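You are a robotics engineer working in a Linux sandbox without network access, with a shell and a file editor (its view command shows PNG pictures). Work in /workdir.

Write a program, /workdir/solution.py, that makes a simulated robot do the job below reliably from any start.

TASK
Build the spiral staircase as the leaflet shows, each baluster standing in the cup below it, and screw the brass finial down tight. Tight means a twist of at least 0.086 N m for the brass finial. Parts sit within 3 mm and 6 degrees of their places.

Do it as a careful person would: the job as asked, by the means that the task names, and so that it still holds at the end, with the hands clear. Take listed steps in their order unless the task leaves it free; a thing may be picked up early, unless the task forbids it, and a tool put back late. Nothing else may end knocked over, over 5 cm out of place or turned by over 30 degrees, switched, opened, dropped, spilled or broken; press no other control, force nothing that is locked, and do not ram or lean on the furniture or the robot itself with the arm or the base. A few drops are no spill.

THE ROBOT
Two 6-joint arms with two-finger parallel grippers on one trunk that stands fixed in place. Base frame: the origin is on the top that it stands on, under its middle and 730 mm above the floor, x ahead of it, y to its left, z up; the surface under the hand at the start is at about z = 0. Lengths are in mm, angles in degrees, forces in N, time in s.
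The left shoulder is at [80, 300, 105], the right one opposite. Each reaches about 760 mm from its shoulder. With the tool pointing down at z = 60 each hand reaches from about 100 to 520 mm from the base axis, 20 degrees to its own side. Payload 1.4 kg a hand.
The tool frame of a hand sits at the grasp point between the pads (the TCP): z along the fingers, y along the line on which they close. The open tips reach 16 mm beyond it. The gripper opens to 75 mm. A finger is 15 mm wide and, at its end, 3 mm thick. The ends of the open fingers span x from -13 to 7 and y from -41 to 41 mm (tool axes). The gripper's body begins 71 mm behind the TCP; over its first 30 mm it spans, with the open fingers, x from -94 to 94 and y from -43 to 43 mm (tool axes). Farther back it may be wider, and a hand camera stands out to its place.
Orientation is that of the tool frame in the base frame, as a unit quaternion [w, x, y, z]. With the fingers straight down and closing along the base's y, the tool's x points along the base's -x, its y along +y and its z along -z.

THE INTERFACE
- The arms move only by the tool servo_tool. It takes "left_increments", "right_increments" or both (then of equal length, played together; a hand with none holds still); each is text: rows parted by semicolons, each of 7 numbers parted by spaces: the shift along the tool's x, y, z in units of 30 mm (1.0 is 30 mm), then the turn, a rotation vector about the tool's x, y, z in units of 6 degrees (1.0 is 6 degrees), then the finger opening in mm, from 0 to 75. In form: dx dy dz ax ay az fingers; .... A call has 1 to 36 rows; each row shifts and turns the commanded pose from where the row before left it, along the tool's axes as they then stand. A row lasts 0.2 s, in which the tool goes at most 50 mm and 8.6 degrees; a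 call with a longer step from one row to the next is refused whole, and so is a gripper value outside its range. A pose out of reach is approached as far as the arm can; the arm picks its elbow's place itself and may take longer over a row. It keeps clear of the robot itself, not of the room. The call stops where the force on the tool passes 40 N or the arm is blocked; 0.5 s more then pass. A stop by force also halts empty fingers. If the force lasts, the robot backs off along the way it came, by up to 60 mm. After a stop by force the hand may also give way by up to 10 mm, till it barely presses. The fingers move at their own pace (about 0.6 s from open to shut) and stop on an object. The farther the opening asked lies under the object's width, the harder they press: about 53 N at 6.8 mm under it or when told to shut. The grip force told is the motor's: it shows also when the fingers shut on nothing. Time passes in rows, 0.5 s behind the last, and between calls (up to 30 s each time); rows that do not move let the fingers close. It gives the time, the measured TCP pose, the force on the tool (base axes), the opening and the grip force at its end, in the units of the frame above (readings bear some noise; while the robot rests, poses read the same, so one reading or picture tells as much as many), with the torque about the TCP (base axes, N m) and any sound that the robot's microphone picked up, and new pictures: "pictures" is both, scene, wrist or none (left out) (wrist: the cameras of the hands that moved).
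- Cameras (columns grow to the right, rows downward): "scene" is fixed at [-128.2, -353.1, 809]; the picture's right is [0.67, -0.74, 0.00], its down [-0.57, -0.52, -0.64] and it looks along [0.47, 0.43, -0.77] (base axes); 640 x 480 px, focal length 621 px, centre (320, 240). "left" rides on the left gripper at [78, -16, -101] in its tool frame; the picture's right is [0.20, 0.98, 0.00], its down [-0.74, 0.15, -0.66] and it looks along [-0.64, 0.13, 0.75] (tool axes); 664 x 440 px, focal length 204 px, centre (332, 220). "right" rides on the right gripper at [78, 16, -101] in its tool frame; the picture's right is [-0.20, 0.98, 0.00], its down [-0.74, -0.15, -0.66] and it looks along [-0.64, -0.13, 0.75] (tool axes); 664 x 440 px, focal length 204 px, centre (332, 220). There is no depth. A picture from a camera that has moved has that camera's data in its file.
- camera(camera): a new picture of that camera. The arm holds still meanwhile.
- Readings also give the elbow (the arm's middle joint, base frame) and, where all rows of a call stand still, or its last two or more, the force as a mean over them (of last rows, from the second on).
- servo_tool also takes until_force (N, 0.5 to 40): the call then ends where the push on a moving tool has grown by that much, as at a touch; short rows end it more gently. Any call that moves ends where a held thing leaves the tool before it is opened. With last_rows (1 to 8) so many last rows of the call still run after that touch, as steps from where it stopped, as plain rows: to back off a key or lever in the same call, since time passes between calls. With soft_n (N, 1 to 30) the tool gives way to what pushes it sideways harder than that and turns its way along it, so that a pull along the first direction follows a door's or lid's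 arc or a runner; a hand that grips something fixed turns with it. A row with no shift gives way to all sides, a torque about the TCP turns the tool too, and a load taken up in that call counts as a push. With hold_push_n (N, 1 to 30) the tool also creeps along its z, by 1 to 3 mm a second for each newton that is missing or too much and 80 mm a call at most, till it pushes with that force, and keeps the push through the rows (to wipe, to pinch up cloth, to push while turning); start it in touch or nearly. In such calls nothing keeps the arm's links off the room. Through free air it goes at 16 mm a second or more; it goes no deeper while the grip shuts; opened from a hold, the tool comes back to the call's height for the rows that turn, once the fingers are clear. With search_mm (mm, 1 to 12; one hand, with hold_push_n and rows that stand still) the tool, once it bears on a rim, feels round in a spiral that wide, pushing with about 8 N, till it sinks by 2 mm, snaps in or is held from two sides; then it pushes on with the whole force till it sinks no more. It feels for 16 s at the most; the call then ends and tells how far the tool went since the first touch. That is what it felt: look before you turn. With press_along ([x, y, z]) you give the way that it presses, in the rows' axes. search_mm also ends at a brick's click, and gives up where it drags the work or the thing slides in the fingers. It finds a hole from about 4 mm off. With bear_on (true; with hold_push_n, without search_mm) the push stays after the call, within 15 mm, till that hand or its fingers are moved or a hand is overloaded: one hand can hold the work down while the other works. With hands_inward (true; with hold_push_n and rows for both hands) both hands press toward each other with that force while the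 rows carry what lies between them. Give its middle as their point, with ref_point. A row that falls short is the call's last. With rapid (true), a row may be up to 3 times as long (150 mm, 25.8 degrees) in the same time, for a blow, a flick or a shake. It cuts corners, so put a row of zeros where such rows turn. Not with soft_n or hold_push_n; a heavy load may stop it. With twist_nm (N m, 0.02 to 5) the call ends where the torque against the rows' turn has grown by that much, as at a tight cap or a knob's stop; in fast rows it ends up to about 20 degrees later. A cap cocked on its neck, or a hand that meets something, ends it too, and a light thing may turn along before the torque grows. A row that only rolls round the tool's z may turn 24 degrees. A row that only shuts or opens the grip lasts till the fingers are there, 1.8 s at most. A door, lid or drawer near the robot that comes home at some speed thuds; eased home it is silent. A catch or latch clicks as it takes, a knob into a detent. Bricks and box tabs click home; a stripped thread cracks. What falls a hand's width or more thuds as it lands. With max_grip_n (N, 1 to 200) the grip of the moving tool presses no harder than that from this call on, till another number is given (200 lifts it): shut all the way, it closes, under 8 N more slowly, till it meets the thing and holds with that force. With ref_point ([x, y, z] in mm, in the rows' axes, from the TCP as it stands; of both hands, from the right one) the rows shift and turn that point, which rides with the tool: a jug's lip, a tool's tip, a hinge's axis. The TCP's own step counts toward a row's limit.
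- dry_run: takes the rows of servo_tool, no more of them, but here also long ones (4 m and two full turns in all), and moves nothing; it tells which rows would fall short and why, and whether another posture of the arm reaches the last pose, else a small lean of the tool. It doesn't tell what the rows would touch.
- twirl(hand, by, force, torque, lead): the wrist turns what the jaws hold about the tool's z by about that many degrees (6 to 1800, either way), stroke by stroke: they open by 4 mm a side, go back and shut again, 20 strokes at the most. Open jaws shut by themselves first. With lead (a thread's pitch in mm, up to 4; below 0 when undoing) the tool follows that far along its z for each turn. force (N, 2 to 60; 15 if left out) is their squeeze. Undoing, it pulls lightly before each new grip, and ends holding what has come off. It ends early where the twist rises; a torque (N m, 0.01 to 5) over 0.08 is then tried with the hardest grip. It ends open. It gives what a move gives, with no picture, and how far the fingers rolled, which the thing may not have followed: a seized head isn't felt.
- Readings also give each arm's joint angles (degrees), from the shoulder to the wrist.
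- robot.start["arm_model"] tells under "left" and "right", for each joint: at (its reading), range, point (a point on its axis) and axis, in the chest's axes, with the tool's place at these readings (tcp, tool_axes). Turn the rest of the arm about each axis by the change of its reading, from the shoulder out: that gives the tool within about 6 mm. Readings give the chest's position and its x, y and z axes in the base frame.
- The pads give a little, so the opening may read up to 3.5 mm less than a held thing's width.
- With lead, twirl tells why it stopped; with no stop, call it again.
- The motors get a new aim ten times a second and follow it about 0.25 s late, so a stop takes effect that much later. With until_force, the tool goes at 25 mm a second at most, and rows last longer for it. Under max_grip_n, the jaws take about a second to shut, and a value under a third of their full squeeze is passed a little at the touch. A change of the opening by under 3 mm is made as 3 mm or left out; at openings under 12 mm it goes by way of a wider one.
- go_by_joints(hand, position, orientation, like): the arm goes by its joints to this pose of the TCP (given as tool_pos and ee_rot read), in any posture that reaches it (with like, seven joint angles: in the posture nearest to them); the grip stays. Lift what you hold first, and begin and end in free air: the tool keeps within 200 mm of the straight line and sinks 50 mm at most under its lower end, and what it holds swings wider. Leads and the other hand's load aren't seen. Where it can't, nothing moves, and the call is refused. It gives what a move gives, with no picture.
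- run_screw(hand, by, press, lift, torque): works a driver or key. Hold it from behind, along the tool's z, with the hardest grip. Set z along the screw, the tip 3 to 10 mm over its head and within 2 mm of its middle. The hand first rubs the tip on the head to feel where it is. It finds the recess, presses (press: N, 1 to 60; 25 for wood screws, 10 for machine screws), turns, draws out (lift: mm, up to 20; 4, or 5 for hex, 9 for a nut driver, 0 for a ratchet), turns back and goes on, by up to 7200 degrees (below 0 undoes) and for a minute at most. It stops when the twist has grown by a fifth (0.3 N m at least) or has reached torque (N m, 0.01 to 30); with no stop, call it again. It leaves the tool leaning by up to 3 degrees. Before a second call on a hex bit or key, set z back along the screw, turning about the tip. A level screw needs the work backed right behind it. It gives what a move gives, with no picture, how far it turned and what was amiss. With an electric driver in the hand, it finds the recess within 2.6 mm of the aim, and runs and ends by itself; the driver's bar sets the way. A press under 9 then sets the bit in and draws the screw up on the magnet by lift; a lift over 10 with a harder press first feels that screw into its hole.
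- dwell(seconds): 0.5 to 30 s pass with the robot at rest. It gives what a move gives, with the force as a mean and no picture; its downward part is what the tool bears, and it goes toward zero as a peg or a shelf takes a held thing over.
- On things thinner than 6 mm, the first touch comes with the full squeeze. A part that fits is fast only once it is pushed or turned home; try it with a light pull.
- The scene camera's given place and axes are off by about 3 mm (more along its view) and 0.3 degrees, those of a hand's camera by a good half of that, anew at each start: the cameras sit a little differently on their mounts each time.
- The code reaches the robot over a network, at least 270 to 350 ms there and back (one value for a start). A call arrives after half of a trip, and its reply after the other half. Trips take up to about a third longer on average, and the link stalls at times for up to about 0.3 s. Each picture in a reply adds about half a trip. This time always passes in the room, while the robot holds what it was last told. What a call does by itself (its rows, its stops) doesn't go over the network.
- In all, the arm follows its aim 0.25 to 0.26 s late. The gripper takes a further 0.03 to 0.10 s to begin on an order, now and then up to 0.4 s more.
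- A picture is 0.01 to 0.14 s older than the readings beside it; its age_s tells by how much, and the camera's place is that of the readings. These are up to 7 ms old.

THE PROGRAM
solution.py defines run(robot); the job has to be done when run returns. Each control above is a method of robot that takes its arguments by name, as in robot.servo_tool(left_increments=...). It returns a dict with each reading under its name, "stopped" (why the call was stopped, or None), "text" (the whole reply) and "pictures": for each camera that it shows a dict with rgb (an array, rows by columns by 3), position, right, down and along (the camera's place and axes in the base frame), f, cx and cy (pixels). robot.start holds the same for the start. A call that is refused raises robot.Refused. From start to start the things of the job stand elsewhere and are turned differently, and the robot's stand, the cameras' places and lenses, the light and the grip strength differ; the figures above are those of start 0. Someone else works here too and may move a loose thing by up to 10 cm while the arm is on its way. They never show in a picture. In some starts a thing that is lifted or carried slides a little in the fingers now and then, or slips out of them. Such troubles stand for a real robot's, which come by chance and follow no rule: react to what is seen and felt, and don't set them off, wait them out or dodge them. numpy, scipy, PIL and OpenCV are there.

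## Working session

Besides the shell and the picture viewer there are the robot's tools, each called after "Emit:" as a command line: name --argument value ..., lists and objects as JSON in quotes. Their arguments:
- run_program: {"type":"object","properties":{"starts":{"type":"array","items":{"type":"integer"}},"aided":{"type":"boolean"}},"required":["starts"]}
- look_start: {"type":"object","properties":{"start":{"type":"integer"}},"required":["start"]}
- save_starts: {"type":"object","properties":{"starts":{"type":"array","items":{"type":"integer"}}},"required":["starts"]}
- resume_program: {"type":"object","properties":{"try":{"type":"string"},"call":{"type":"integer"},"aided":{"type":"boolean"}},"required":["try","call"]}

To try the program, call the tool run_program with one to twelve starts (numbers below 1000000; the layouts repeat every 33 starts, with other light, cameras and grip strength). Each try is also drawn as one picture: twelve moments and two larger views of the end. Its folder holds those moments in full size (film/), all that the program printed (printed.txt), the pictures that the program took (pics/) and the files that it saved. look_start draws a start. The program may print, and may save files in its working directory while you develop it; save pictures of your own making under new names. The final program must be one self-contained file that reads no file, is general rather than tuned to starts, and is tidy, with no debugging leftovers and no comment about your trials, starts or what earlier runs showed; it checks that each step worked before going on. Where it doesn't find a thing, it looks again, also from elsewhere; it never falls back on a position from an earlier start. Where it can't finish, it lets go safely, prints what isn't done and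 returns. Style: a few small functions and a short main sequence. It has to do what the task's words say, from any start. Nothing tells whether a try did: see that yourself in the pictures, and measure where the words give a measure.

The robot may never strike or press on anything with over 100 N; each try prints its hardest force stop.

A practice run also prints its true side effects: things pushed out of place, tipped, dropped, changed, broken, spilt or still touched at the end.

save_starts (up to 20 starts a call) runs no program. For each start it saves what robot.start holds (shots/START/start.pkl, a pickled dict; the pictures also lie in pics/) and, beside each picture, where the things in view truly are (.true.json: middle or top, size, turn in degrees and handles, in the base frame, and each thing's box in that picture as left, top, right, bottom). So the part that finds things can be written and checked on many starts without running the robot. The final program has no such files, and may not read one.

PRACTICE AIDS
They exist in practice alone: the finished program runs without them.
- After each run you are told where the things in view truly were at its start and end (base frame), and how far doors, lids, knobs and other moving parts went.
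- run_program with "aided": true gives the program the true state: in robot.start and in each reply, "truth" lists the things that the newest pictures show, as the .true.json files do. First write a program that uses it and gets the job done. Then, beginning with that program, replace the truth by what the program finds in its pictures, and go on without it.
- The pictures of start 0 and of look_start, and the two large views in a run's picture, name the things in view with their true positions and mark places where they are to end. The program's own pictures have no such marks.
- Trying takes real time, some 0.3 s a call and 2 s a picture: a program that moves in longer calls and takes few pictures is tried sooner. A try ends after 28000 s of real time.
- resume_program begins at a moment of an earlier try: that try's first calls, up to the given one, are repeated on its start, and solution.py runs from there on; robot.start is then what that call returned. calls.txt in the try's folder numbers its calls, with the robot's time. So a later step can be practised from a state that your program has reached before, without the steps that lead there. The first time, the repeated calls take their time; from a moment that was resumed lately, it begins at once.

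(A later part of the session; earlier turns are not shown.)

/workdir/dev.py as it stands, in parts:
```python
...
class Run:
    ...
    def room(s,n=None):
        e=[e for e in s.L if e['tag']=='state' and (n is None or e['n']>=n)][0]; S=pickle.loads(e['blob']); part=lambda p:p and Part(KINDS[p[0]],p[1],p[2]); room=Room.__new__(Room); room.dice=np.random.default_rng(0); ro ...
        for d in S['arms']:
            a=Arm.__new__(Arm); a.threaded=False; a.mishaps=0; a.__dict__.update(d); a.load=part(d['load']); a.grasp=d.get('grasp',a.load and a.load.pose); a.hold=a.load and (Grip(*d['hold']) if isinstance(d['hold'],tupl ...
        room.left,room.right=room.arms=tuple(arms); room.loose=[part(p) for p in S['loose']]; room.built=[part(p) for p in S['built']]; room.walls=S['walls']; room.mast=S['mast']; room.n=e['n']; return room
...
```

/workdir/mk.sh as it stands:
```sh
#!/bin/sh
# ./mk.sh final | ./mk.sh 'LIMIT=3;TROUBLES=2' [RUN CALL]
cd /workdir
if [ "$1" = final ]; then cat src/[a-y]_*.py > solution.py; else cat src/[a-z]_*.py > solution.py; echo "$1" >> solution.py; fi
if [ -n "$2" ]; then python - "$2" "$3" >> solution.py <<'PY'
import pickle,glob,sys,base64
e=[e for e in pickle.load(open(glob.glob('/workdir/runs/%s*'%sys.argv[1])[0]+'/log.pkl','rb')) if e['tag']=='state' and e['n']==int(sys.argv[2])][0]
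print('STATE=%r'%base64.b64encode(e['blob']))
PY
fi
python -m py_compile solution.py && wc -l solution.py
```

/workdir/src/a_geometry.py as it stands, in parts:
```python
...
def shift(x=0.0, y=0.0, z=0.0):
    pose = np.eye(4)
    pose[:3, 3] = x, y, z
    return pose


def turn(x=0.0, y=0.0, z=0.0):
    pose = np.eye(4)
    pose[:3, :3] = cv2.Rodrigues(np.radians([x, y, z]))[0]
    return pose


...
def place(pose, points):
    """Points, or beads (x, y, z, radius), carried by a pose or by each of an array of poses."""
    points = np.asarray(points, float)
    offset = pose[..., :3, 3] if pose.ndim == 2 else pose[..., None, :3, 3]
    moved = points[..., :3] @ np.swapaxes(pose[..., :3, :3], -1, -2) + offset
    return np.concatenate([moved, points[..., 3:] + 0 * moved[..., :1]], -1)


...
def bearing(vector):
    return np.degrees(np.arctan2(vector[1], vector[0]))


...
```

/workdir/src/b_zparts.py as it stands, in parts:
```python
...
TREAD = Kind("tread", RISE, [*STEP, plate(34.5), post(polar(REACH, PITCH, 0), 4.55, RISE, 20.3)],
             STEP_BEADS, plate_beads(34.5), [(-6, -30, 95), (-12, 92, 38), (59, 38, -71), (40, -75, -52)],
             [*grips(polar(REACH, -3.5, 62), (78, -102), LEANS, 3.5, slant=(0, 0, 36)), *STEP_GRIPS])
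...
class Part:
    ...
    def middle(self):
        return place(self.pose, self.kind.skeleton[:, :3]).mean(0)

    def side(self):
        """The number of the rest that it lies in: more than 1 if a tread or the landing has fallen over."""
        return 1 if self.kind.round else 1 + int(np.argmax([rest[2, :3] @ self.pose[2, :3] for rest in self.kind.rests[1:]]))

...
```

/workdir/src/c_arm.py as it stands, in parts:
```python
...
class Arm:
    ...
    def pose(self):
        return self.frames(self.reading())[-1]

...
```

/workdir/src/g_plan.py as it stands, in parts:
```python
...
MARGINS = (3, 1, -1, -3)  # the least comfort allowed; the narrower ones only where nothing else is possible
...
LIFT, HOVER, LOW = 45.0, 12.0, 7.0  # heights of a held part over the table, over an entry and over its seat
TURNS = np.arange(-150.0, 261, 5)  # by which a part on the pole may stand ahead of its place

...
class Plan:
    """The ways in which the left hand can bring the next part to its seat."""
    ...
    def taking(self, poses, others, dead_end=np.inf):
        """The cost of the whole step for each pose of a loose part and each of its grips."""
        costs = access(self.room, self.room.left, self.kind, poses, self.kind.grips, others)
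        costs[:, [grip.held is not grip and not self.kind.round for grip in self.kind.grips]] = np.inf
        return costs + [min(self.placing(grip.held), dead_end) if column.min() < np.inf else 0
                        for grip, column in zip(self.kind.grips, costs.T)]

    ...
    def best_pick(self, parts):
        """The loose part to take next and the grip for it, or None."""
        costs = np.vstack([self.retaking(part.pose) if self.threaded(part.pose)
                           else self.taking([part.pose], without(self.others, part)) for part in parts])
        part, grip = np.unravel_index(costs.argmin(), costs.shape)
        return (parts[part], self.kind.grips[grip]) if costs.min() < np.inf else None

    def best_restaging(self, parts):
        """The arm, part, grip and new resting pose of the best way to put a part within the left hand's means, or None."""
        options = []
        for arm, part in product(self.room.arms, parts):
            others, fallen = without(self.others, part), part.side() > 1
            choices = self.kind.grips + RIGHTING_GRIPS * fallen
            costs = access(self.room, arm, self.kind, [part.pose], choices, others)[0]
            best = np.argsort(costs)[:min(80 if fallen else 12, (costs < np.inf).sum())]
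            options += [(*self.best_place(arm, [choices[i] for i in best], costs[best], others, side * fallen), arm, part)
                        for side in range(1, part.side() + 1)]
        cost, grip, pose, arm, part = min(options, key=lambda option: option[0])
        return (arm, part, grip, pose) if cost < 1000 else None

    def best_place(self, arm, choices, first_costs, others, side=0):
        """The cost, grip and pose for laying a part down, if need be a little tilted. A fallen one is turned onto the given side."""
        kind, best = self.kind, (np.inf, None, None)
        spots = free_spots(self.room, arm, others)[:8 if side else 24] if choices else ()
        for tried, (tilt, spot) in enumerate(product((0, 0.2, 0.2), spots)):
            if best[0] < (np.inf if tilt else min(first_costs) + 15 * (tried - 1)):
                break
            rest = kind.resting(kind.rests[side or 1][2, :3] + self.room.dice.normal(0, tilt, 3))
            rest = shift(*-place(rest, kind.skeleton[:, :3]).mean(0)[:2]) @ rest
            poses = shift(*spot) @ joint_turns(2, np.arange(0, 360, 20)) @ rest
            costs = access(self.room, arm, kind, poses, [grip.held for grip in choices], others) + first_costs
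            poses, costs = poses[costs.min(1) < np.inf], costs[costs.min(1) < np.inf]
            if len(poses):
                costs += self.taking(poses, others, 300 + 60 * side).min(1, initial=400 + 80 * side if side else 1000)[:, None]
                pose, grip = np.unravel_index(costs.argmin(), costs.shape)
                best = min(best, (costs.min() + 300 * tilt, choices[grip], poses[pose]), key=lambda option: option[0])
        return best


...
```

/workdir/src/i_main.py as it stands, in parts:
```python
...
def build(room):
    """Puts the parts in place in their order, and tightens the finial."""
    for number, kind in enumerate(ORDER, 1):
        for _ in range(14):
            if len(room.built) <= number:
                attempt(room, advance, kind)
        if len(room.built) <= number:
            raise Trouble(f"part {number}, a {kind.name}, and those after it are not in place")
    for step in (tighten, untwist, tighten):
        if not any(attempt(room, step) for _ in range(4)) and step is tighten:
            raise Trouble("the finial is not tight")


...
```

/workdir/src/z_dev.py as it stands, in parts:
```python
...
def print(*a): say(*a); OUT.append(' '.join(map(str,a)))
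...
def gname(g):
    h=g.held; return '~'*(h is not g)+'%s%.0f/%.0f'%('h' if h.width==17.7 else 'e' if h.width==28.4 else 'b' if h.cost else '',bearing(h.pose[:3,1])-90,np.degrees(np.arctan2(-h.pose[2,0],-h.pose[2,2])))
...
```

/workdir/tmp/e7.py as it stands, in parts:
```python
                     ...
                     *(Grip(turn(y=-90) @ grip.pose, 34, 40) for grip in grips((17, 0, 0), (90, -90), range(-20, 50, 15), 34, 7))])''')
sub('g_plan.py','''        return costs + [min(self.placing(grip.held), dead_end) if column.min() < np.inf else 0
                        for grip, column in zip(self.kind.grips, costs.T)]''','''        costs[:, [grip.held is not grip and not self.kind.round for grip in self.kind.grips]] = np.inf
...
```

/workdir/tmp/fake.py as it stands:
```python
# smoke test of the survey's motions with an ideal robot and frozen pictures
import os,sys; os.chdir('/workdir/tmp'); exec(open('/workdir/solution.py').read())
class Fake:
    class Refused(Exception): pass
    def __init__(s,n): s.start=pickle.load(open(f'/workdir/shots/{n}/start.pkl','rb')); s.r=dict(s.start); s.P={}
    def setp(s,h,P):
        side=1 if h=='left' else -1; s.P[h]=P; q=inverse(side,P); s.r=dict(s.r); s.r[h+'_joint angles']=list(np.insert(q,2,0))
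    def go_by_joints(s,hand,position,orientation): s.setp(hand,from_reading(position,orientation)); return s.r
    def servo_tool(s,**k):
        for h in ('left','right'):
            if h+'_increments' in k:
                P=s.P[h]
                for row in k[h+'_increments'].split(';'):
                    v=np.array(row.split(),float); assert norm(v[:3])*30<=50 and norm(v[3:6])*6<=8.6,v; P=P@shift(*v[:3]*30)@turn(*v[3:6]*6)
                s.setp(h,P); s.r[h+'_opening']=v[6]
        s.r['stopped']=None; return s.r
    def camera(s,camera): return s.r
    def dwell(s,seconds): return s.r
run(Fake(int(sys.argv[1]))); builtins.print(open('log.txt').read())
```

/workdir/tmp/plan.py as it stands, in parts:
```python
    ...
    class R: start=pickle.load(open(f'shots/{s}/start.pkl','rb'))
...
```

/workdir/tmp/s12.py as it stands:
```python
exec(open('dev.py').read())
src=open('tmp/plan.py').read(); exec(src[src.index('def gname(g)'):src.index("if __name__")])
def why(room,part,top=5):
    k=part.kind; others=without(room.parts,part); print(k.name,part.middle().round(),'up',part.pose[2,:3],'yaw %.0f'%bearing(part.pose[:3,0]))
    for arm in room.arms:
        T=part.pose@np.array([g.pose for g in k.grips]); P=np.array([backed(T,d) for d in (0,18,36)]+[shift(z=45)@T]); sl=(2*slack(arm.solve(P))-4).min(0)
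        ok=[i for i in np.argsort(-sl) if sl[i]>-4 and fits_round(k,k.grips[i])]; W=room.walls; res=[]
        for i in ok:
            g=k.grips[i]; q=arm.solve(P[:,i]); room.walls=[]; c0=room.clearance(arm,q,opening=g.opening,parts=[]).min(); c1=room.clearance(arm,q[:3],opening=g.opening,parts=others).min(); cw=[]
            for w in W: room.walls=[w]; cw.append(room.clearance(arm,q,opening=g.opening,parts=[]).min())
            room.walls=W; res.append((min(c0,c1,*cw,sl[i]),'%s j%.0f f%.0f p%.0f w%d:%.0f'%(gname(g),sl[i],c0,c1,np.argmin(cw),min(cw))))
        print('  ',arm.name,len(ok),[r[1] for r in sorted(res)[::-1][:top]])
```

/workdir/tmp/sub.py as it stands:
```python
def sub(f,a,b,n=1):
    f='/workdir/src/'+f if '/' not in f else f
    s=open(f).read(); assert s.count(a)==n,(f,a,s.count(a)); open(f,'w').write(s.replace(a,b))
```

```bash
cd /workdir; cat src/d_room.py src/f_survey.py
```

```text
# ---------------------------------------------------------------- keeping clear of things

LINK_BEADS = [[(-20, 0, -75, 48), (0, 0, 0, 52)],
              [(0, 0, -205, 42), (0, 0, -150, 36), (0, 0, -100, 36), (0, 0, -55, 48), (0, 0, 0, 58)],
              [(-205, 0, -15, 50), (-155, 0, 0, 36), (-105, 0, 0, 36), (-55, 0, 0, 42), (0, 0, 0, 60)],
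              [(-44, 0, -125, 42), (-44, 0, -170, 42), (-105, 0, -168, 48)]]
HAND_BEADS = [(-44, 0, -85, 66), (-22, 0, -45, 60), (0, 0, 0, 44)]


def arm_beads(arm, joints):
    """Beads round an arm's links and its camera (the last four), and the tool's pose."""
    frames = arm.frames(joints)
    camera = [(x, -18 * arm.side, -116, radius) for x, radius in ((10, 12), (35, 12), (60, 12), (90, 24))]
    groups = [place(frame, beads) for frame, beads in zip(frames, LINK_BEADS)]
    return np.concatenate([*groups, place(frames[-1], camera)], -2), frames[-1]


def bead_gaps(beads, others):
    """For each set of beads, the narrowest gap to the other beads."""
    beads, others = np.float32(beads), np.float32(others)
    squares = ((beads[..., :3] ** 2).sum(-1)[..., None] + (others[..., None, :, :3] ** 2).sum(-1)
               - 2 * beads[..., :3] @ np.swapaxes(others[..., :3], -1, -2))
    return ((np.sqrt(abs(squares)) - others[..., None, :, 3]).min(-1) - beads[..., 3]).min(-1)


def plane_gaps(beads, planes):
    """For each set of beads, the narrowest gap to the convex body that the planes bound."""
    planes = np.asarray(planes, float)
    return ((beads[..., :3] @ planes[:, :3].T + planes[:, 3]).max(-1) - beads[..., 3]).min(-1)


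def hand_gaps(beads, poses, opening):
    """For each tool pose and its set of beads, the narrowest gap between them and the hand."""
    local = place(inv(poses), beads)
    rows, columns = np.nonzero((abs(local[..., :3] - [-44, 0, -60]) - local[..., 3:] < [72, 75, 96]).all(-1))
    gaps = np.full(len(poses), 40.0)
    for solid in hand_solids(opening):
        np.minimum.at(gaps, rows, plane_gaps(local[rows, columns, None], solid.planes))
    return gaps


def widening(gaps):
    """The gaps that a way has to keep as it leaves its first position, however narrow that is."""
    first, steps = np.minimum(gaps[0], max(gaps[0].min(), 3)), np.arange(len(gaps))[:, None]
    return np.minimum(np.minimum(np.maximum(first, 3) + 8 * steps / steps[-1], first + 2 * steps) - 1, 14)


def trail(before, end):
    """The chain of nodes that a shortest-path search found to the end."""
    return [end] if before[end] < 0 else [*trail(before, before[end]), end]


class Room:
    """The arms, and everything that they have to keep clear of."""

    def __init__(self, robot):
        self.robot, self.dice = robot, np.random.default_rng(0)
        self.left, self.right = self.arms = Arm(robot, "left"), Arm(robot, "right")
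        self.loose, self.built, self.walls, self.failures = [], [], [], Counter()
        self.margin = 3  # the least comfort that plans allow
        self.shunned = []  # beads round each space in which something may be that has not been found
        camera = robot.start["pictures"]["scene"]["position"]
        self.mast = np.vstack([string((0, 0, 15), (0, 0, 60), 50, 45), string((0, 0, 100), (0, 0, 420), 36, 40),
                               string((0, 0, 60), camera, 30, 40)[:20]])

    @property
    def base(self):
        return self.built[0].pose

    @property
    def parts(self):
        return self.built + self.loose

    def missing(self, kind):
        known = [*self.parts, *(arm.load for arm in self.arms if arm.load)]
        return ORDER.count(kind) - sum(part.kind is kind for part in known)

    def over_base(self, part):
        return abs(place(inv(self.base), part.middle())[:2]).max() < 75

    def scene(self):
        return View(self.robot.camera(camera="scene")["pictures"]["scene"])

    def move_base(self, pose):
        motion = pose @ inv(self.base)
        for part in self.built:
            part.pose = motion @ part.pose

    def next_seat(self, kind):
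        """Where the next part belongs, and how far above that it meets the socket or the pole."""
        if kind is NEWEL:
            return self.base @ shift(*polar(REACH, SOCKET, 0)), 10.0
        height = sum(part.kind.height for part in self.built[2:])
        return self.base @ shift(z=height) @ turn(z=FIRST_CUP + PITCH * len(self.built[2:])), POLE - height

    def gaps(self, arm, joints, opening=None, load=None, parts=None, floor=-8):
        """For each joint position, the gaps to all sorts of obstacles. load: a part with its pose in the tool's frame."""
        joints, opening = np.atleast_2d(joints), round(arm.opening if opening is None else opening)
        other = self.right if arm is self.left else self.left
        others, other_pose = arm_beads(other, other.aim)
        others = np.vstack([others, place(other_pose, HAND_BEADS), *([place(other_pose, other.load.beads())] if other.load else [])])
        things = np.vstack([self.mast, others + [0, 0, 0, 15], *(part.beads() for part in (self.parts if parts is None else parts))])
        corners = np.pad(np.vstack([solid.corners for solid in hand_solids(opening)]), ((0, 0), (0, 1)))
        gaps = np.full((len(joints), 4 + len(self.shunned) + len(self.walls)), -99.0)
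        possible = np.flatnonzero(slack(joints) >= 0.5)
        for first in range(0, len(possible), 64):
            beads, poses = arm_beads(arm, joints[possible[first:first + 64]])
            moving = beads[:, 2:] if load is None else np.hstack([beads[:, 2:], place(poses, load.beads())])
            outermost = np.hstack([moving, place(poses, corners)])
            gaps[possible[first:first + 64]] = np.transpose([
                *(np.minimum(bead_gaps(moving, group), hand_gaps(group, poses, opening)) for group in (things, *self.shunned)),
                np.minimum(bead_gaps(moving[:, 13:], beads[:, :6]), hand_gaps(beads[:, :6], poses, opening)),
                plane_gaps(outermost[:, 9:], [(0, 0, 1, -floor)]), plane_gaps(beads[:, 2:], [(0, 0, 1, -12)]),
                *(plane_gaps(outermost, wall) for wall in self.walls)])
        return gaps

    def clearance(self, arm, joints, **options):
        return self.gaps(arm, joints, **options).min(1)

    def comfort(self, arm, poses, **options):
        """For any array of tool poses, the lesser of the gap to other things and the play left in the joints."""
        joints = arm.solve(poses).reshape(-1, 6)
        return np.minimum(self.clearance(arm, joints, **options), 2 * slack(joints) - 4).reshape(np.shape(poses)[:-2])

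    def route(self, arm, goal, floor, extra=0):
        """Joint positions by which straight moves lead to the goal clear of everything; if need be, by extra stops near both ends."""
        @lru_cache(maxsize=None)
        def free(i, j):
            way = np.linspace(stops[i], stops[j], int(abs(stops[i] - stops[j]).max() / 2.5) + 2)
            gaps = self.gaps(arm, way, load=arm.load, floor=floor)
            return (gaps >= np.minimum(widening(gaps), widening(gaps[::-1])[::-1])).all()

        stops = arm.solve([tool(arm.root + polar(radius, azimuth, z), azimuth, lean) for azimuth in range(-100, 101, 20)
                           for radius in (170, 250, 340, 430) for z, lean in ((160, 10), (240, 30), (320, 45), (270, 70))])
        stops = np.vstack([stops, *(self.dice.normal(end, 14, (extra, 6)) for end in (arm.aim, goal))])
        stops = np.clip([arm.aim, *stops[self.clearance(arm, stops, load=arm.load, floor=floor) > 15], goal], LOWEST + 1, HIGHEST - 1)
        lengths = norm(stops[:, None] - stops, axis=2) + 10
        for _ in range(600):
            way = trail(dijkstra(lengths, indices=0, return_predecessors=True)[1], len(stops) - 1)
            blocked = [leg for leg in zip(way, way[1:]) if not free(*leg)]
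            if not blocked:
                break
            lengths[tuple(np.transpose(blocked))] = 0
        if not blocked and way[0] == 0:
            return stops[way]
        if extra:
            raise Trouble(f"the {arm.name} arm finds no free way")
        return self.route(arm, goal, floor, 100)

    def travel(self, arm, goal, floor=20):
        """Takes the arm to a joint position and lets it come to rest there."""
        route = self.route(arm, arm.checked([goal])[0], floor)
        arm.anchor()
        arm.settle([row for start, end in zip(route, route[1:]) for row in (*arm.swing(start, end), end)])

    def park(self, arm):
        """Folds an arm out of the other's way."""
        places = arm.solve([tool(arm.root + polar(180, arm.side * azimuth, 250), arm.side * azimuth, 35) for azimuth in (20, 0, -20)])
        goal = places[np.argmax(self.clearance(arm, places, load=arm.load) > 20)]
        if abs(goal - arm.aim).max() > 1:
            self.travel(arm, goal)


# ---------------------------------------------------------------- looking round

HIGH = 75.0  # the hand keeps above this while it is not known where everything lies


def viewpoints(room, arm, target, near, far, floor):
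    """Joint positions from which an arm's camera sees a point past its own fingers and what they hold."""
    poses, eye, wide = [], arm.mount[:3, 3], 40 if arm.load else 25
    held = unit(arm.load.beads()[:, :3] - eye) if arm.load else np.empty((0, 3))
    for heading, lean, across, below, distance in room.dice.uniform([-70, 0, -wide, 8, near], [70, 75, wide, wide - 3, far], (900, 5)):
        hand, ray = tool((0, 0, 0), bearing(target - arm.root) + heading, lean), (turn(x=across) @ turn(y=-below))[:3, 2]
        if (held @ ray < 0.955).all() and hand[2, :3] @ ray < -0.33:
            poses.append(shift(*target - place(hand, eye + ray * distance)) @ hand)
    joints = arm.solve(np.reshape(poses, (-1, 4, 4)))
    return joints[(room.clearance(arm, joints, load=arm.load, floor=floor) > 28) & (slack(joints) > 4)]


def tour(room, arm, target, count):
    """Views of the place that target() tells, from postures as unlike each other as can be."""
    visited = [arm.aim]
    for _ in range(count):
        choices = viewpoints(room, arm, target(), 170, 400 if arm is room.left else 480, HIGH)
        if len(choices):
            visited.append(choices[np.argmax(norm(choices[:, None] - np.array(visited), axis=2).min(1))])
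            with suppress(Trouble):
                room.travel(arm, visited[-1], HIGH)
                yield arm.look()


def sweep(room, arm, azimuths, views):
    """Looks over the table from close to an arm's foot, minding the wall as it comes into view."""
    for azimuth in azimuths:
        room.walls = find_walls(views)
        goal = arm.solve(tool(arm.root + polar(160, azimuth, 195), azimuth, 12))
        with suppress(Trouble):
            if room.clearance(arm, goal)[0] > 20:
                room.travel(arm, goal, 150)
                views.append(arm.look())
    room.park(arm)


def study(room, arm, views, count):
    """Calibrates an arm on the base's tiles. The base may be moved meanwhile."""
    sightings, bases = [], [room.base]
    earlier = [view for view in views if view.arm is arm and arm is room.left]
    for view in chain(earlier, tour(room, arm, lambda: room.base[:3, 3], 2 * count)):
        views += [view] * (view not in views)
        seen = see_base(arm.place_view(view), room.built)
        if seen is not None:
            sighting = view.joints, inv(view.pose) @ seen
            alike = max(range(len(bases)), key=lambda i: (bases[i][:3, 0] @ seen[:3, 0] > 0.8, i))
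            moved = calibrate(arm, [*sightings, (*sighting, len(bases))], [*bases, flat(seen)])
            stayed = calibrate(arm, [*sightings, (*sighting, alike)], bases)
            index, bases = (len(bases), moved[0]) if moved[1] + 15 < stayed[1] else (alike, stayed[0])
            sightings.append((*sighting, index))
            bases = [flat(base) for base in calibrate(arm, sightings, bases)[0]]
            room.move_base(bases[index])
        if len(sightings) >= count and sightings[-1][2] == sightings[-2][2]:
            break
    room.park(arm)
    if len(sightings) < 2 and arm is room.left:
        raise Trouble("the left camera does not make out the base")


def rise(arm):
    """Lifts a hand straight up, then draws it in over everything."""
    arm.anchor()
    position = arm.pose()[:3, 3]
    outward = bearing(position - arm.root)
    arm.follow(arm.line(tool([*position[:2], 140], bearing(-arm.pose()[:3, 0]), 5)))
    arm.grip(20)
    arm.follow(arm.line(tool([*position[:2], 270], outward, 38), 25))
    arm.follow(arm.line(tool(arm.root + polar(180, outward, 270), outward, 38), 25))


def survey(room):
    """Finds the base, what stands round it and the loose parts, and calibrates both arms."""
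    views = [room.scene(), room.left.look(), room.right.look()]
    for arm in room.arms:
        rise(arm)
    sweep(room, room.left, (0, 35, 70, -35, -70), views)
    sweep(room, room.right, (60, 25, -10), views)
    base = next((seen for view in views for seen in [see_base(view, [])] if seen is not None), None)
    if base is None:
        raise Trouble("the base is nowhere to be seen")
    room.built.append(Part(BASE, flat(base)))
    views = views[1:]
    for arm, count in ((room.left, 10), (room.right, 5)):
        room.walls = find_walls([view.arm.place_view(view) for view in views], room.base)
        study(room, arm, views, count)
    room.walls = find_walls([view.arm.place_view(view) for view in views], room.base)
    for corner in ((250, -250), (-220, -50), (0, 220), (-150, -300), (0, 0)):
        find_parts(room, views, room.base[:2, 3], 450)
        if not any(room.missing(kind) for kind in ORDER):
            break
        views += look_round(room, room.base[:3, 3] + [*corner, 0], 3)


def look_round(room, target, count):
    """Views of a place by either hand: the left one, if that gets near enough."""
    views = []
    for arm in room.arms:
        if len(views) < count and (arm is room.right or norm(target - arm.root) < 600):
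            if not arm.load:
                arm.grip(20)
            views += tour(room, arm, lambda: target, count)
            room.park(arm)
    return views


def find_on_pole(room, views, kind):
    """Adds a part to the room if the views show it anywhere on the pole, or in its socket."""
    seat, entry = room.next_seat(kind)
    pose, _ = max((match(room, views, kind, place(seat, (0, 0, height)), kind.rests[:1]) for height in np.arange(0, entry, 5)),
                  key=lambda guess: guess[1])
    pose, share = verify(views, kind, pose, [(part.kind.solids, part.pose) for part in room.built[-4:]])
    off, height, _ = standing(seat, pose)
    if share > kind.share and off < 5.5 and height > -4:
        room.loose.append(Part(kind, pose))


def search(room, kind, last):
    """Looks for a missing part: on the pole, round where it last was, then all over the table."""
    for extent, corner in ((180, None), (450, (-200, 0)), (450, (0, -250)), (450, (0, 220)), (450, (220, -250))):
        target = np.array([*last[:2], 0]) if corner is None else room.base[:3, 3] + [*corner, 0]
        room.shunned = [place(room.base, string((0, 0, 20), (0, 0, POLE + 20), 66, 30))]
        views = look_round(room, target, 5)
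        if views and kind is ORDER[len(room.built) - 1]:
            find_on_pole(room, views, kind)
        for fallen in (False, True) if views else ():
            find_parts(room, views, target, extent, fallen)
        if not room.missing(kind):
            return
    raise Trouble(f"a {kind.name} is nowhere to be seen")


def relocate(room):
    """Finds the base anew."""
    room.shunned = [place(room.base, string((0, 0, 20), (0, 0, POLE), 90, 30))]
    for arm in room.arms:
        for view in tour(room, arm, lambda: room.base[:3, 3], 6):
            seen = see_base(view, room.built, 12)
            if seen is not None:
                return room.move_base(levelled(seen))
        room.park(arm)
    raise Trouble("the base is nowhere to be seen")
```

```bash
cd /workdir; export OMP_NUM_THREADS=1; cat > tmp/e1.py <<'EOF'
exec(open('/workdir/tmp/sub.py').read())
sub('g_plan.py',"return (arm, part, grip, pose) if cost < 1000 else None","return (arm, part, grip, pose) if cost < USELESS else None")
sub('g_plan.py',"costs += self.taking(poses, others, 300 + 60 * side).min(1, initial=400 + 80 * side if side else 1000)[:, None]",
"costs += self.taking(poses, others, 300 + 200 * side).min(1, initial=400 + 200 * side if side else USELESS)[:, None]")
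sub('g_plan.py',"TURNS = np.arange(-150.0, 261, 5)","USELESS = 3000  # the cost of laying a part where the left hand cannot take it\nTURNS = np.arange(-150.0, 261, 5)")
EOF
python tmp/e1.py; python tmp/s18.py 2>&1 | tail -6 | cut -c1-250
```

```text
[[130.0, -200.0], [130.0, -160.0], [130.0, -120.0], [170.0, -120.0], [130.0, 120.0], [130.0, -80.0], [330.0, -80.0], [250.0, -80.0], [250.0, -120.0], [330.0, -120.0], [330.0, -40.0], [250.0, -40.0], [250.0, 200.0], [250.0, 0.0], [330.0, 280.0], [330.
4 [ 0.41 -0.74 -0.54] [178.96  60.96  19.12]
3 4s None ('right', 'b-210/150', array([ 190.31, -100.76,   18.57]), array([ 0.59,  0.38, -0.71]))
3 2s None ('right', 'b-210/150', array([ 190.31, -100.76,   18.57]), array([ 0.59,  0.38, -0.71]))
3 3s None ('right', 'b-210/150', array([ 190.31, -100.76,   18.57]), array([ 0.59,  0.38, -0.71]))
3 3s None ('right', 'b-210/150', array([ 190.31, -100.76,   18.57]), array([ 0.59,  0.38, -0.71]))
```

```bash
cd /workdir; for s in 3 18 24; do echo == $s; grep -n -B6 -A6 "sticks" runs/036_start$s/log.txt | cut -c1-230 | head -60; done
```

```text
== 3
163- 472  1299 STEP 7 tread cpu 82 mem 191
164- 472  1299 thread   -10.0
165- 476  1312    sight [  2.3   0.3 132.5] a-10.2 hand[ 0.1 -0.1  2.2][-2.   0.8 -0.3] w3.1 lag[-0.2 -0.1  1.9] Lt0.85 Lr0.58 base [430.7 533.7] T[423 527 109] y-68 t0
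166- 480  1323    sight [ -0.2   0.7 125.6] a-11.5 hand[0.1 0.1 2.4][-2.5  0.6 -1.9] w3.1 lag[-0.8  0.6  1.9] Lt0.83 Lr0.71 base [430.7 533.7] T[423 527 109] y-68 t0
167- 482  1330    sight [  0.1   0.7 108.9] a-9.8 hand[0.  0.3 2.4][-2.3  0.7 -1.5] w3.1 lag[0.5 0.3 0.2] Lt0.81 Lr0.94 base [430.7 533.7] T[423 527 109] y-68 t0
168- 482  1330 lower  [430.7 533.7  99. ] ..
169: 500  1385 Trouble: the tread sticks on the pole.
170- 500  1385 steady  left
171- 501  1386 steady  right
172- 502  1388 STEP 7 tread cpu 84 mem 191
173- 503  1388    sight [-0.   0.  85.5] a-9.1 hand[0.4 0.3 2. ][-1.   0.3 -0.5] w3.1 lag[-0.9  0.5 -0.2] Lt0.82 Lt0.00 base [428.7 534.1] T[424 527 109] y-68 t0
174- 503  1388 lower  [428.7 534.1  99. ] ..
175: 520  1443 Trouble: the tread sticks on the pole.
176- 520  1443 steady  left
177- 521  1444 steady  right
178- 522  1445 STEP 7 tread cpu 86 mem 191
179- 523  1445    sight [-0.1 -0.  71.4] a-5.4 hand[0.7 0.8 1.7][0.2 0.1 0.6] w3.1 lag[ 0.3 -0.1 -2.9] Lt0.86 Lt0.35 base [428.3 534.4] T[424 527 109] y-68 t0
180- 523  1445 lower  [428.3 534.4  99. ] ..
181: 539  1498 Trouble: the tread sticks on the pole.
182- 539  1498 steady  left
183- 540  1499 steady  right
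184- 541  1500 STEP 7 tread cpu 88 mem 191
185- 542  1500    sight [-0.   0.  73.5] a-4.9 hand[0.9 2.  1.3][ 1.6 -0.1  0.9] w3.1 lag[ 0.1 -0.5 -1.1] Lt0.88 Lt0.27 base [428.1 534.9] T[424 527 109] y-68 t0
186- 542  1500 lower  [428.1 534.9  99. ] ..
187: 558  1553 Trouble: the tread sticks on the pole.
188- 558  1553 steady  left
189- 562  1560    refit False tread [457.1 542.5 209.1] y4 T[453 539 135] y9 t2 lag[-2.2  1.4  6. ] Lt0.12
190- 562  1560 steady  right
191- 563  1562 STEP 7 tread cpu 90 mem 191
192- 563  1562 search  tread [478.4 534.1 211.9]
193- 583  1612    found; missing []
== 18
127- 381  1051 thread   40.0
128- 386  1069    sight [ -0.7  -0.2 164.9] a40.1 hand[0.7 0.7 0.7][-1.   0.1 -0.2] w3.1 lag[ 0.  -0.3  0.4] Lt0.82 Lr0.96 base [404.5 124.4] T[402 122 109] y-3 t0
129- 388  1074    sight [  0.7  -0.8 158.4] a40.0 hand[0.7 0.7 0.7][-1.1  0.1 -0.1] w3.1 lag[ 0.7 -0.4  0. ] Lt0.88 Lr0.93 base [404.5 124.4] T[402 122 109] y-3 t0
130- 392  1085    sight [ -0.    0.3 156.7] a40.1 hand[0.8 0.5 0.5][-0.9 -0.1 -0.1] w3.1 lag[ 0.4  0.6 -1.1] Lt0.92 Lr0.93 base [404.5 124.4] T[402 122 109] y-3 t0
131- 394  1092    sight [  0.3  -0.1 140.6] a40.0 hand[0.9 0.4 0.4][-0.9 -0.2 -0.1] w3.1 lag[ 0.3 -0.1 -1.7] Lt0.91 Lr0.99 base [404.5 124.4] T[402 122 109] y-3 t0
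132- 394  1092 lower  [404.5 124.4  65. ] ..
133: 414  1151 Trouble: the tread sticks on the pole.
134- 414  1151 steady  left
135- 415  1152 steady  right
136- 416  1154 STEP 5 tread cpu 73 mem 179
137- 417  1154    sight [-0.1  0.  97. ] a23.6 hand[ 0.3 -0.1  1. ][-1.5  0.6 -0.3] w3.1 lag[-0.2 -0.5 -0. ] Lt0.80 Lt0.84 base [405.6 123.6] T[402 122 109] y-3 t0
138- 417  1154 lower  [405.6 123.6  65. ] ..
139: 437  1214 Trouble: the tread sticks on the pole.
140- 437  1214 steady  left
141- 438  1215 steady  right
142- 439  1216 STEP 5 tread cpu 75 mem 179
143- 440  1216    sight [-0.1  0.1 38.1] a9.6 hand[ 0.3 -0.6  1. ][-2.   0.4 -0.1] w3.1 lag[ 0.4  0.6 -2.1] Lt0.71 Lt0.81 base [405.6 124.1] T[402 122 109] y-3 t0
144- 440  1216 lower  [405.6 124.1  65. ] ..
145- 446  1235    lags 8 11 10 7 4 11 12 8 10 9 13 13 -2 1 11 8 11 9 9 6 7 10 16 10 10 8 5 6 way [[39.0, 10.0], [7.0, 0.0]]
== 24
235- 581  1585 STEP 8 tread cpu 119 mem 178
236- 581  1585 thread   30.0
237- 586  1604    sight [  1.   -1.2 113.4] a29.9 hand[ 0.9 -0.1 -0.1][-0.3 -0.  -0.1] w3.1 lag[ 0.1 -0.9 -1.3] Lt0.91 Lr0.97 base [352.3  99.5] T[354 100 109] y-89 t0
238- 590  1615    sight [ -0.1   0.6 108.5] a30.1 hand[ 0.9 -0.1 -0.1][-0.2  0.  -0.1] w3.1 lag[0.1 0.4 2.5] Lt0.90 Lr0.97 base [352.3  99.5] T[354 100 109] y-89 t0
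239- 592  1622    sight [ 0.3  0.1 91.8] a30.0 hand[ 0.7 -0.3 -0.1][-0.3  0.3 -0.2] w3.1 lag[0.4 0.7 0.7] Lt0.91 Lr1.00 base [352.3  99.5] T[354 100 109] y-89 t0
240- 592  1622 lower  [352.3  99.5 116. ] ..
241: 613  1682 Trouble: the tread sticks on the pole.
242- 613  1682 steady  left
243- 614  1683 steady  right
244- 615  1685 STEP 8 tread cpu 121 mem 178
245- 616  1685    sight [ 0.   0.1 18.5] a4.4 hand[ 0.7 -0.7 -0.4][-0.2  0.2 -0.5] w3.1 lag[-0.3 -1.1  0.5] Lt0.81 Lt0.82 base [352.3  97.9] T[354 100 109] y-89 t0
246- 616  1685 lower  [352.3  97.9 116. ] ..
247- 625  1713    lags -1 2 9 8 10 10 6 11 8 12 11 7 10 10 8 9 7 3 way [[19.0, 5.0], [7.0, 0.0]]
```

```bash
cd /workdir; export OMP_NUM_THREADS=1; cat > tmp/s19.py <<'EOF'
exec(open('tmp/s12.py').read())
_bp=Plan.best_place
def bp(self,arm,choices,fc,others,side=0):
    r=_bp(self,arm,choices,fc,others,side); print('    ',arm.name,'side',side,len(choices),'%.0f'%r[0],r[1] and gname(r[1]),r[2] is not None and r[2][2,:3]); return r
Plan.best_place=bp
r=Run('036_start7'); room=r.room(570); part=[p for p in room.loose if p.kind is TREAD][0]; print(part.side(),part.pose[2,:3],part.middle())
for k in range(5):
    t0=time.time()
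    for room.margin in MARGINS:
        p=Plan(room,TREAD,room.parts); pick=p.best_pick([part]); m=None if pick else p.best_restaging([part])
        if pick or m: break
    print(room.margin,'%.0fs'%(time.time()-t0),pick and gname(pick[1]),m and (m[0].name,gname(m[2]),m[3][:3,3],m[3][2,:3]))
    if not m: break
    part.pose=m[3]; R=TREAD.rests[part.side()]; part.pose=shift(*m[3][:2,3])@turn(z=bearing(m[3][:3,0])-bearing(R[:3,0]))@R
EOF
python tmp/s19.py 2>&1 | tail -36 | cut -c1-200
```

```text
     left side 2 6 inf None False
     left side 3 6 1183 b-30/-105 [ 0.77  0.47 -0.42]
     left side 4 6 1320 b-90/-105 [ 0.4  -0.75 -0.52]
     right side 1 11 inf None False
     right side 2 11 inf None False
     right side 3 11 1120 b-210/150 [ 0.59  0.38 -0.71]
     right side 4 11 1320 b90/150 [ 0.4  -0.75 -0.52]
3 5s None ('right', 'b-210/150', array([ 190.31, -100.76,   18.57]), array([ 0.59,  0.38, -0.71]))
     left side 1 0 inf None False
     left side 2 0 inf None False
     left side 3 0 inf None False
     right side 1 3 inf None False
     right side 2 3 inf None False
     right side 3 3 1120 b-210/150 [ 0.59  0.38 -0.71]
3 3s None ('right', 'b-210/150', array([ 190.31, -100.76,   18.57]), array([ 0.59,  0.38, -0.71]))
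     left side 1 0 inf None False
     left side 2 0 inf None False
     left side 3 0 inf None False
     right side 1 3 inf None False
     right side 2 3 inf None False
     right side 3 3 1120 b-210/150 [ 0.59  0.38 -0.71]
3 3s None ('right', 'b-210/150', array([ 190.31, -100.76,   18.57]), array([ 0.59,  0.38, -0.71]))
     left side 1 0 inf None False
     left side 2 0 inf None False
     left side 3 0 inf None False
     right side 1 3 inf None False
     right side 2 3 inf None False
     right side 3 3 1120 b-210/150 [ 0.59  0.38 -0.71]
3 3s None ('right', 'b-210/150', array([ 190.31, -100.76,   18.57]), array([ 0.59,  0.38, -0.71]))
     left side 1 0 inf None False
     left side 2 0 inf None False
     left side 3 0 inf None False
     right side 1 3 inf None False
     right side 2 3 inf None False
     right side 3 3 1120 b-210/150 [ 0.59  0.38 -0.71]
3 3s None ('right', 'b-210/150', array([ 190.31, -100.76,   18.57]), array([ 0.59,  0.38, -0.71]))
```

```bash
cd /workdir; export OMP_NUM_THREADS=1; cat > tmp/e1.py <<'EOF'
exec(open('/workdir/tmp/sub.py').read())
sub('g_plan.py',"                pose, grip = np.unravel_index(costs.argmin(), costs.shape)\n                best = min(",
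"                costs += self.room.dice.uniform(0, 90 * (side > 1), (len(poses), 1))\n                pose, grip = np.unravel_index(costs.argmin(), costs.shape)\n                best = min(")
EOF
python tmp/e1.py
cat > tmp/s19.py <<'EOF'
exec(open('tmp/s12.py').read())
r=Run('036_start7')
for seed in map(int,sys.argv[1:]):
  room=r.room(570); room.dice=np.random.default_rng(seed); part=[p for p in room.loose if p.kind is TREAD][0]; out=[]; t0=time.time()
  s0=2+seed%3; part.pose=shift(*part.middle()[:2])@turn(z=seed*77)@shift(*-place(TREAD.rests[s0],TREAD.skeleton[:,:3]).mean(0)[:2])@TREAD.rests[s0]
  for k in range(9):
    out.append(str(part.side()))
    for room.margin in MARGINS:
        p=Plan(room,TREAD,room.parts); pick=p.best_pick([part]); m=None if pick else p.best_restaging([part])
        if pick or m: break
    out[-1]+=(' pick' if pick else ' '+m[0].name[0] if m else ' NONE')+('' if room.margin==3 else ' m%d'%room.margin)
    if not m: break
    part.pose=m[3]; R=TREAD.rests[part.side()]; part.pose=shift(*m[3][:2,3])@turn(z=bearing(m[3][:3,0])-bearing(R[:3,0]))@R
  print(seed,'%.0fs'%(time.time()-t0),' | '.join(out),flush=True)
EOF
(python tmp/s19.py 0 1 2 3 4 5 > tmp/o1.txt 2>&1 &) ; python tmp/s19.py 6 7 8 9 10 11 2>&1 | cut -c1-200; sleep 20; cat tmp/o1.txt | cut -c1-200
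```

```text
6 3s 2 pick
7 8s 3 r | 2 pick
8 9s 4 l | 1 pick
9 3s 2 pick
10 7s 3 l | 2 pick
11 8s 4 r | 1 pick
0 3s 2 pick
1 20s 3 r | 2 l | 2 pick
2 7s 4 r | 1 pick
3 14s 2 l | 1 pick
4 7s 3 l | 2 pick
```

```bash
cd /workdir; sed -n 193,225p runs/036_start3/log.txt | cut -c1-220; tail -12 runs/036_start3/log.txt | cut -c1-200; ls runs/036_start3 | head; cat runs/036_start3/printed.txt | cut -c1-300 | tail; grep -h "lags" runs/036_start*/log.txt | awk '{n=0; for(i=4;i<=NF;i++){ if($i=="way")break; if($i>8)n++}; print n}' | sort -n | uniq -c
```

```text
 583  1612    found; missing []
 583  1612    found; missing []
 583  1612 take  left tread@[431. 533.  98.] 78/50 True
 587  1623    refit True tread [457.9 545.2 136.6] y9 T[453 539 135] y9 t2 lag[-0.  -0.7  2.4] Lt0.92 Lt0.90 Lt0.95 Lt0.95
 591  1635    refit True tread [457.5 545.4 136.8] y9 T[453 539 135] y9 t2 lag[-1.1  0.4  3.1] Lt0.94
 597  1652    took hand[ 0.1  0.2 -3.1][ 0.1  0.3 -0.2] w2.8 Lt0.88
 597  1652 STEP 7 tread cpu 94 mem 191
 597  1652 lower  [428.1 534.9  99. ] [[10.1 -1. ]
 [ 7.   0. ]
 [ 7.   0. ]]
 599  1660    lags -0 3 11 11 11 9 10 9 13 8 10 7 14 8 9 8 10 9 9 10 11 9 9 11 10 12 16 9 12 9 9 11 10 10 10 -6 way [[10.0, -1.0], [7.0, 0.0]]
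 599  1660 set_home  0.0
 600  1660    sight [-0.1 -0.2  2.4] a0.2 hand[ 0.1  0.6 -3.1][ 0.4  0.3 -0.5] w2.8 lag[ 1.4 -1.4 -3.7] Lt0.91 Lt0.94 base [429.5 534. ] T[424 527 109] y-68 t0
 604  1673    accept True [-0.1 -0.1  0.7] [ 0.6  1.9 -0.9] tread [457.9 545.2 135.7] y8 T[453 538 135] y8 t2 Lt0.88 Lt0.96
 604  1673 STEP 8 tread cpu 96 mem 191
 606  1682 restage  left tread@[437. 353.  13.] h0/-0 [163.  598.6   2.8]
 606  1682 take  left tread@[437. 353.  13.] h0/-0
 610  1693    refit True tread [461.8 382.7  38.7] y21 T[454 376  40] y22 t17 lag[-1.  -0.1  1.1] Lt0.78
 612  1698    refit True tread [460.8 381.6  39.4] y22 T[454 376  40] y22 t17 lag[ 0.2 -0.2  1.2] Lt0.70
 619  1720    took hand[2.9 3.4 1.6][-0.6  0.9  1.3] w17.1 Lt0.72
 619  1720 put_down  left [163.  598.6   2.8]
 627  1748    refit True tread [135.8 620.5  34.4] y122 T[131 614  35] y122 t17 lag[ 0.3 -0.8 -0.1] Lt0.93
 627  1748 STEP 8 tread cpu 101 mem 191
 627  1748 take  left tread@[167. 603.   3.] -102/40 False
 631  1759    refit True tread [135.9 620.7  35.4] y122 T[131 614  35] y122 t17 lag[-0.9  0.2 -1.6] Lt0.90
 633  1764    refit True tread [135.5 620.8  35.3] y122 T[131 614  35] y122 t17 lag[-0.3 -0.4 -1.8] Lt0.89
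 635  1769    refit True tread [135.6 620.6  35.1] y122 T[131 614  35] y122 t17 lag[ 0.3 -0.6 -0.8] Lt0.90
 641  1788    took hand[ 1.1 -0.4  1. ][-0.2  0.   0.1] w3.1 Lt0.80
 641  1788 STEP 8 tread cpu 103 mem 191
 641  1788 thread   90.0
 646  1805    sight [  1.5   2.4 115.5] a89.9 hand[ 1.2 -0.3  1. ][-0.3 -0.2  0.2] w3.1 lag[-0.1 -0.5  1.2] Lt0.85 Lr0.92 base [428.8 535.3] T[424 527 109] y-68 t0
 650  1816    sight [ -0.3   0.5 106.8] a90.0 hand[ 1.  -0.5  1.3][-0.6 -0.   0.1] w3.1 lag[-0.6  0.8 -0.3] Lt0.84 Lr0.97 base [428.8 535.3] T[424 527 109] y-68 t0
 652  1824    sight [ 0.6 -0.1 91.7] a90.2 hand[ 1.  -0.5  1.2][-0.6 -0.   0.1] w3.1 lag[0.1 0.2 0.7] Lt0.87 Lr0.97 base [428.8 535.3] T[424 527 109] y-68 t0
1135  3250    STACK untwist [427.0, 526.0] -69.0 p48:162/0 t51:1/0 t68:1/0 t84:1/0 t101:2/0 t118:2/0 t135:2/0 t152:3/0 l169:3/0 s178:-133/0 f223:110/0
1135  3250 STEP 12 cpu 134 mem 191
1135  3250 tighten 
1142  3271    axis gap -0.0 finial [431.6 531.3 223. ] y126 T[427 526 223] y110 t0 T[427 526 109] y-69 t0 Lf0.72 Ls0.79 Lf0.84 Ls1.00
1142  3271    STACK find_axis [427.0, 526.0] -69.0 p48:162/0 t51:1/0 t68:1/0 t84:1/0 t101:2/0 t118:2/0 t135:2/0 t152:3/0 l169:3/0 s178:-133/0 f223:110/0
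1146  3283   !! servo_tool stopped in row 3 (left hand): the torque grew by the amount asked; the commanded pose is n {}
1148  3285    stroke 20 True lag[-1.5  1.5  0.3]
1151  3292   !! servo_tool stopped in row 3 (left hand): the torque grew by the amount asked; the commanded pose is n {}
1153  3295    stroke 20 True lag[-1.6  0.5  0.7]
1162  3325    axis gap 0.1 finial [431.  528.8 223. ] y126 T[426 524 223] y104 t0 T[426 524 109] y-70 t0 Lf0.78 Ls0.69 Lf0.89 Ls1.00
1162  3325    STACK find_axis [426.0, 524.0] -70.0 p48:160/0 t51:0/0 t68:0/0 t84:1/0 t101:2/0 t118:2/0 t135:2/0 t152:2/0 l169:3/0 s178:-134/0 f223:104/0
1162  3325 The staircase is built and the finial is tight.
calls.txt
film
film.png
log.pkl
log.txt
pics
printed.txt
solution.py
built 11 real 4586 troubles 5 ['The staircase is built and the finial is tight.']
    106 0
     11 1
      1 2
      1 5
      1 9
      1 16
      1 29
```

```bash
cd /workdir; export OMP_NUM_THREADS=1; sed -i 's/for _ in range(14):/for _ in range(18):/' src/i_main.py; cp -r src bak/src_037; ./mk.sh 'LIMIT=99;TROUBLES=12'; python tmp/fake.py 0 2>&1 | tail -3 | cut -c1-200; (python tmp/plan.py $(seq 0 16) > tmp/p1.txt 2>&1 &); timeout 560 python tmp/plan.py $(seq 17 32) > tmp/p2.txt 2>&1; cat tmp/p1.txt tmp/p2.txt | grep -E "FAIL| m-?[0-9]|Error" | cut -c1-330; wc -l tmp/p1.txt tmp/p2.txt
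```

```text
2028 solution.py
  38     0 study  left .. 10
 101     0 Not done: the left camera does not make out the base.

1 57 ne ~0/30 d0 c1|tr 78/35 d0 c4|tr -102/35 d0 c7|tr 78/50 d200 c78>78/5 d130>-102/20 d0|tr 78/35 d120 c75>b-140/50 d0|tr e-192/30 d50 c81>-102/35 d0|tr Sl(-102/-25) -102/35 d0 c2|tr m-1 Sr(h30/56) 78/35 d55 c66>b-185/68 d0|la -63/50 d180 c114>-23/70 d120>90/60 d95>-243/60 d0|sl ~0/50 d0 c16|fi Sl(b0/120) b0/90 d0 c25
6 51 ne -|tr 78/35 d0 c3|tr 78/50 d0 c3|tr 78/50 d0 c3|tr 78/50 d0 c2|tr Sr(-102/5) 78/60 d0 c4|tr Sr(78/40) -102/35 d85 c66>b-80/58 d0|tr m-3 FAIL [array([633., -44.])]|la -90/35 d0 c0|sl -|fi b0/90 d0 c25
9 59 ne ~0/40 d0 c0|tr 78/35 d0 c4|tr 78/50 d0 c3|tr 78/50 d0 c3|tr b-65/50 d45 c88>78/50 d0|tr Sl(-102/-25) 78/50 d0 c2|tr Sl(h-150/-0) -102/35 d95 c66>b-65/68 d0|tr m-1 Sr(~78/60) -102/35 d60 c65>b-95/58 d0|la -243/35 d150 c70>-203/40 d75>-90/35 d0|sl 0/50 d0 c16|fi ~b0/105 d0 c25
19 75 ne 0/40 d0 c0|tr 78/35 d0 c3|tr 78/50 d0 c3|tr -102/40 d160 c161>b-65/50 d60>78/50 d0|tr Sl(78/20) 78/50 d0 c2|tr m1 -102/35 d115 c146 m1>-102/50 d50 m1>h-30/62 d0|tr Sr(78/40) -102/35 d85 c66>b-80/58 d0|tr -102/40 d0 c4|la -203/50 d65 c35>-90/35 d0|sl 0/50 d0 c16|fi b0/105 d0 c29
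23 50 ne 0/40 d0 c1|tr 78/40 d75 c44>-102/20 d0|tr 78/60 d55 c42>-102/5 d0|tr 78/35 d35 c46>78/5 d0|tr 78/35 d0 c3|tr Sr(-102/35) 78/50 d0 c2|tr Sl(h-150/-20) 78/40 d0 c1|tr m1 Sr(~78/60) 78/35 d0 c1|la -216/50 d180 c71>-90/50 d110>-23/50 d0|sl 0/50 d0 c16|fi b0/90 d0 c25
24 52 ne 0/40 d0 c0|tr 78/35 d0 c3|tr 78/50 d0 c3|tr 78/50 d0 c3|tr 78/50 d0 c2|tr m1 e-192/50 d150 c126 m1>b-65/50 d0|tr Sl(-102/5) -102/35 d80 c66>b-80/58 d0|tr e-12/40 d30 c74>-102/40 d0|la -216/50 d75 c68>-90/50 d0|sl 0/50 d0 c16|fi ~b0/75 d0 c25
27 40 ne ~0/40 d0 c0|tr 78/35 d0 c4|tr 78/40 d0 c3|tr 78/40 d0 c3|tr 78/35 d0 c2|tr 78/35 d0 c2|tr m1 -102/40 d75 c110 m1>h-30/62 d0|tr -102/35 d80 c65>b-65/68 d0|la -63/40 d0 c0|sl ~0/50 d0 c16|fi m1 Sl(~b-180/-120) b0/90 d0 c25
  12 tmp/p1.txt
  11 tmp/p2.txt
  23 total
```

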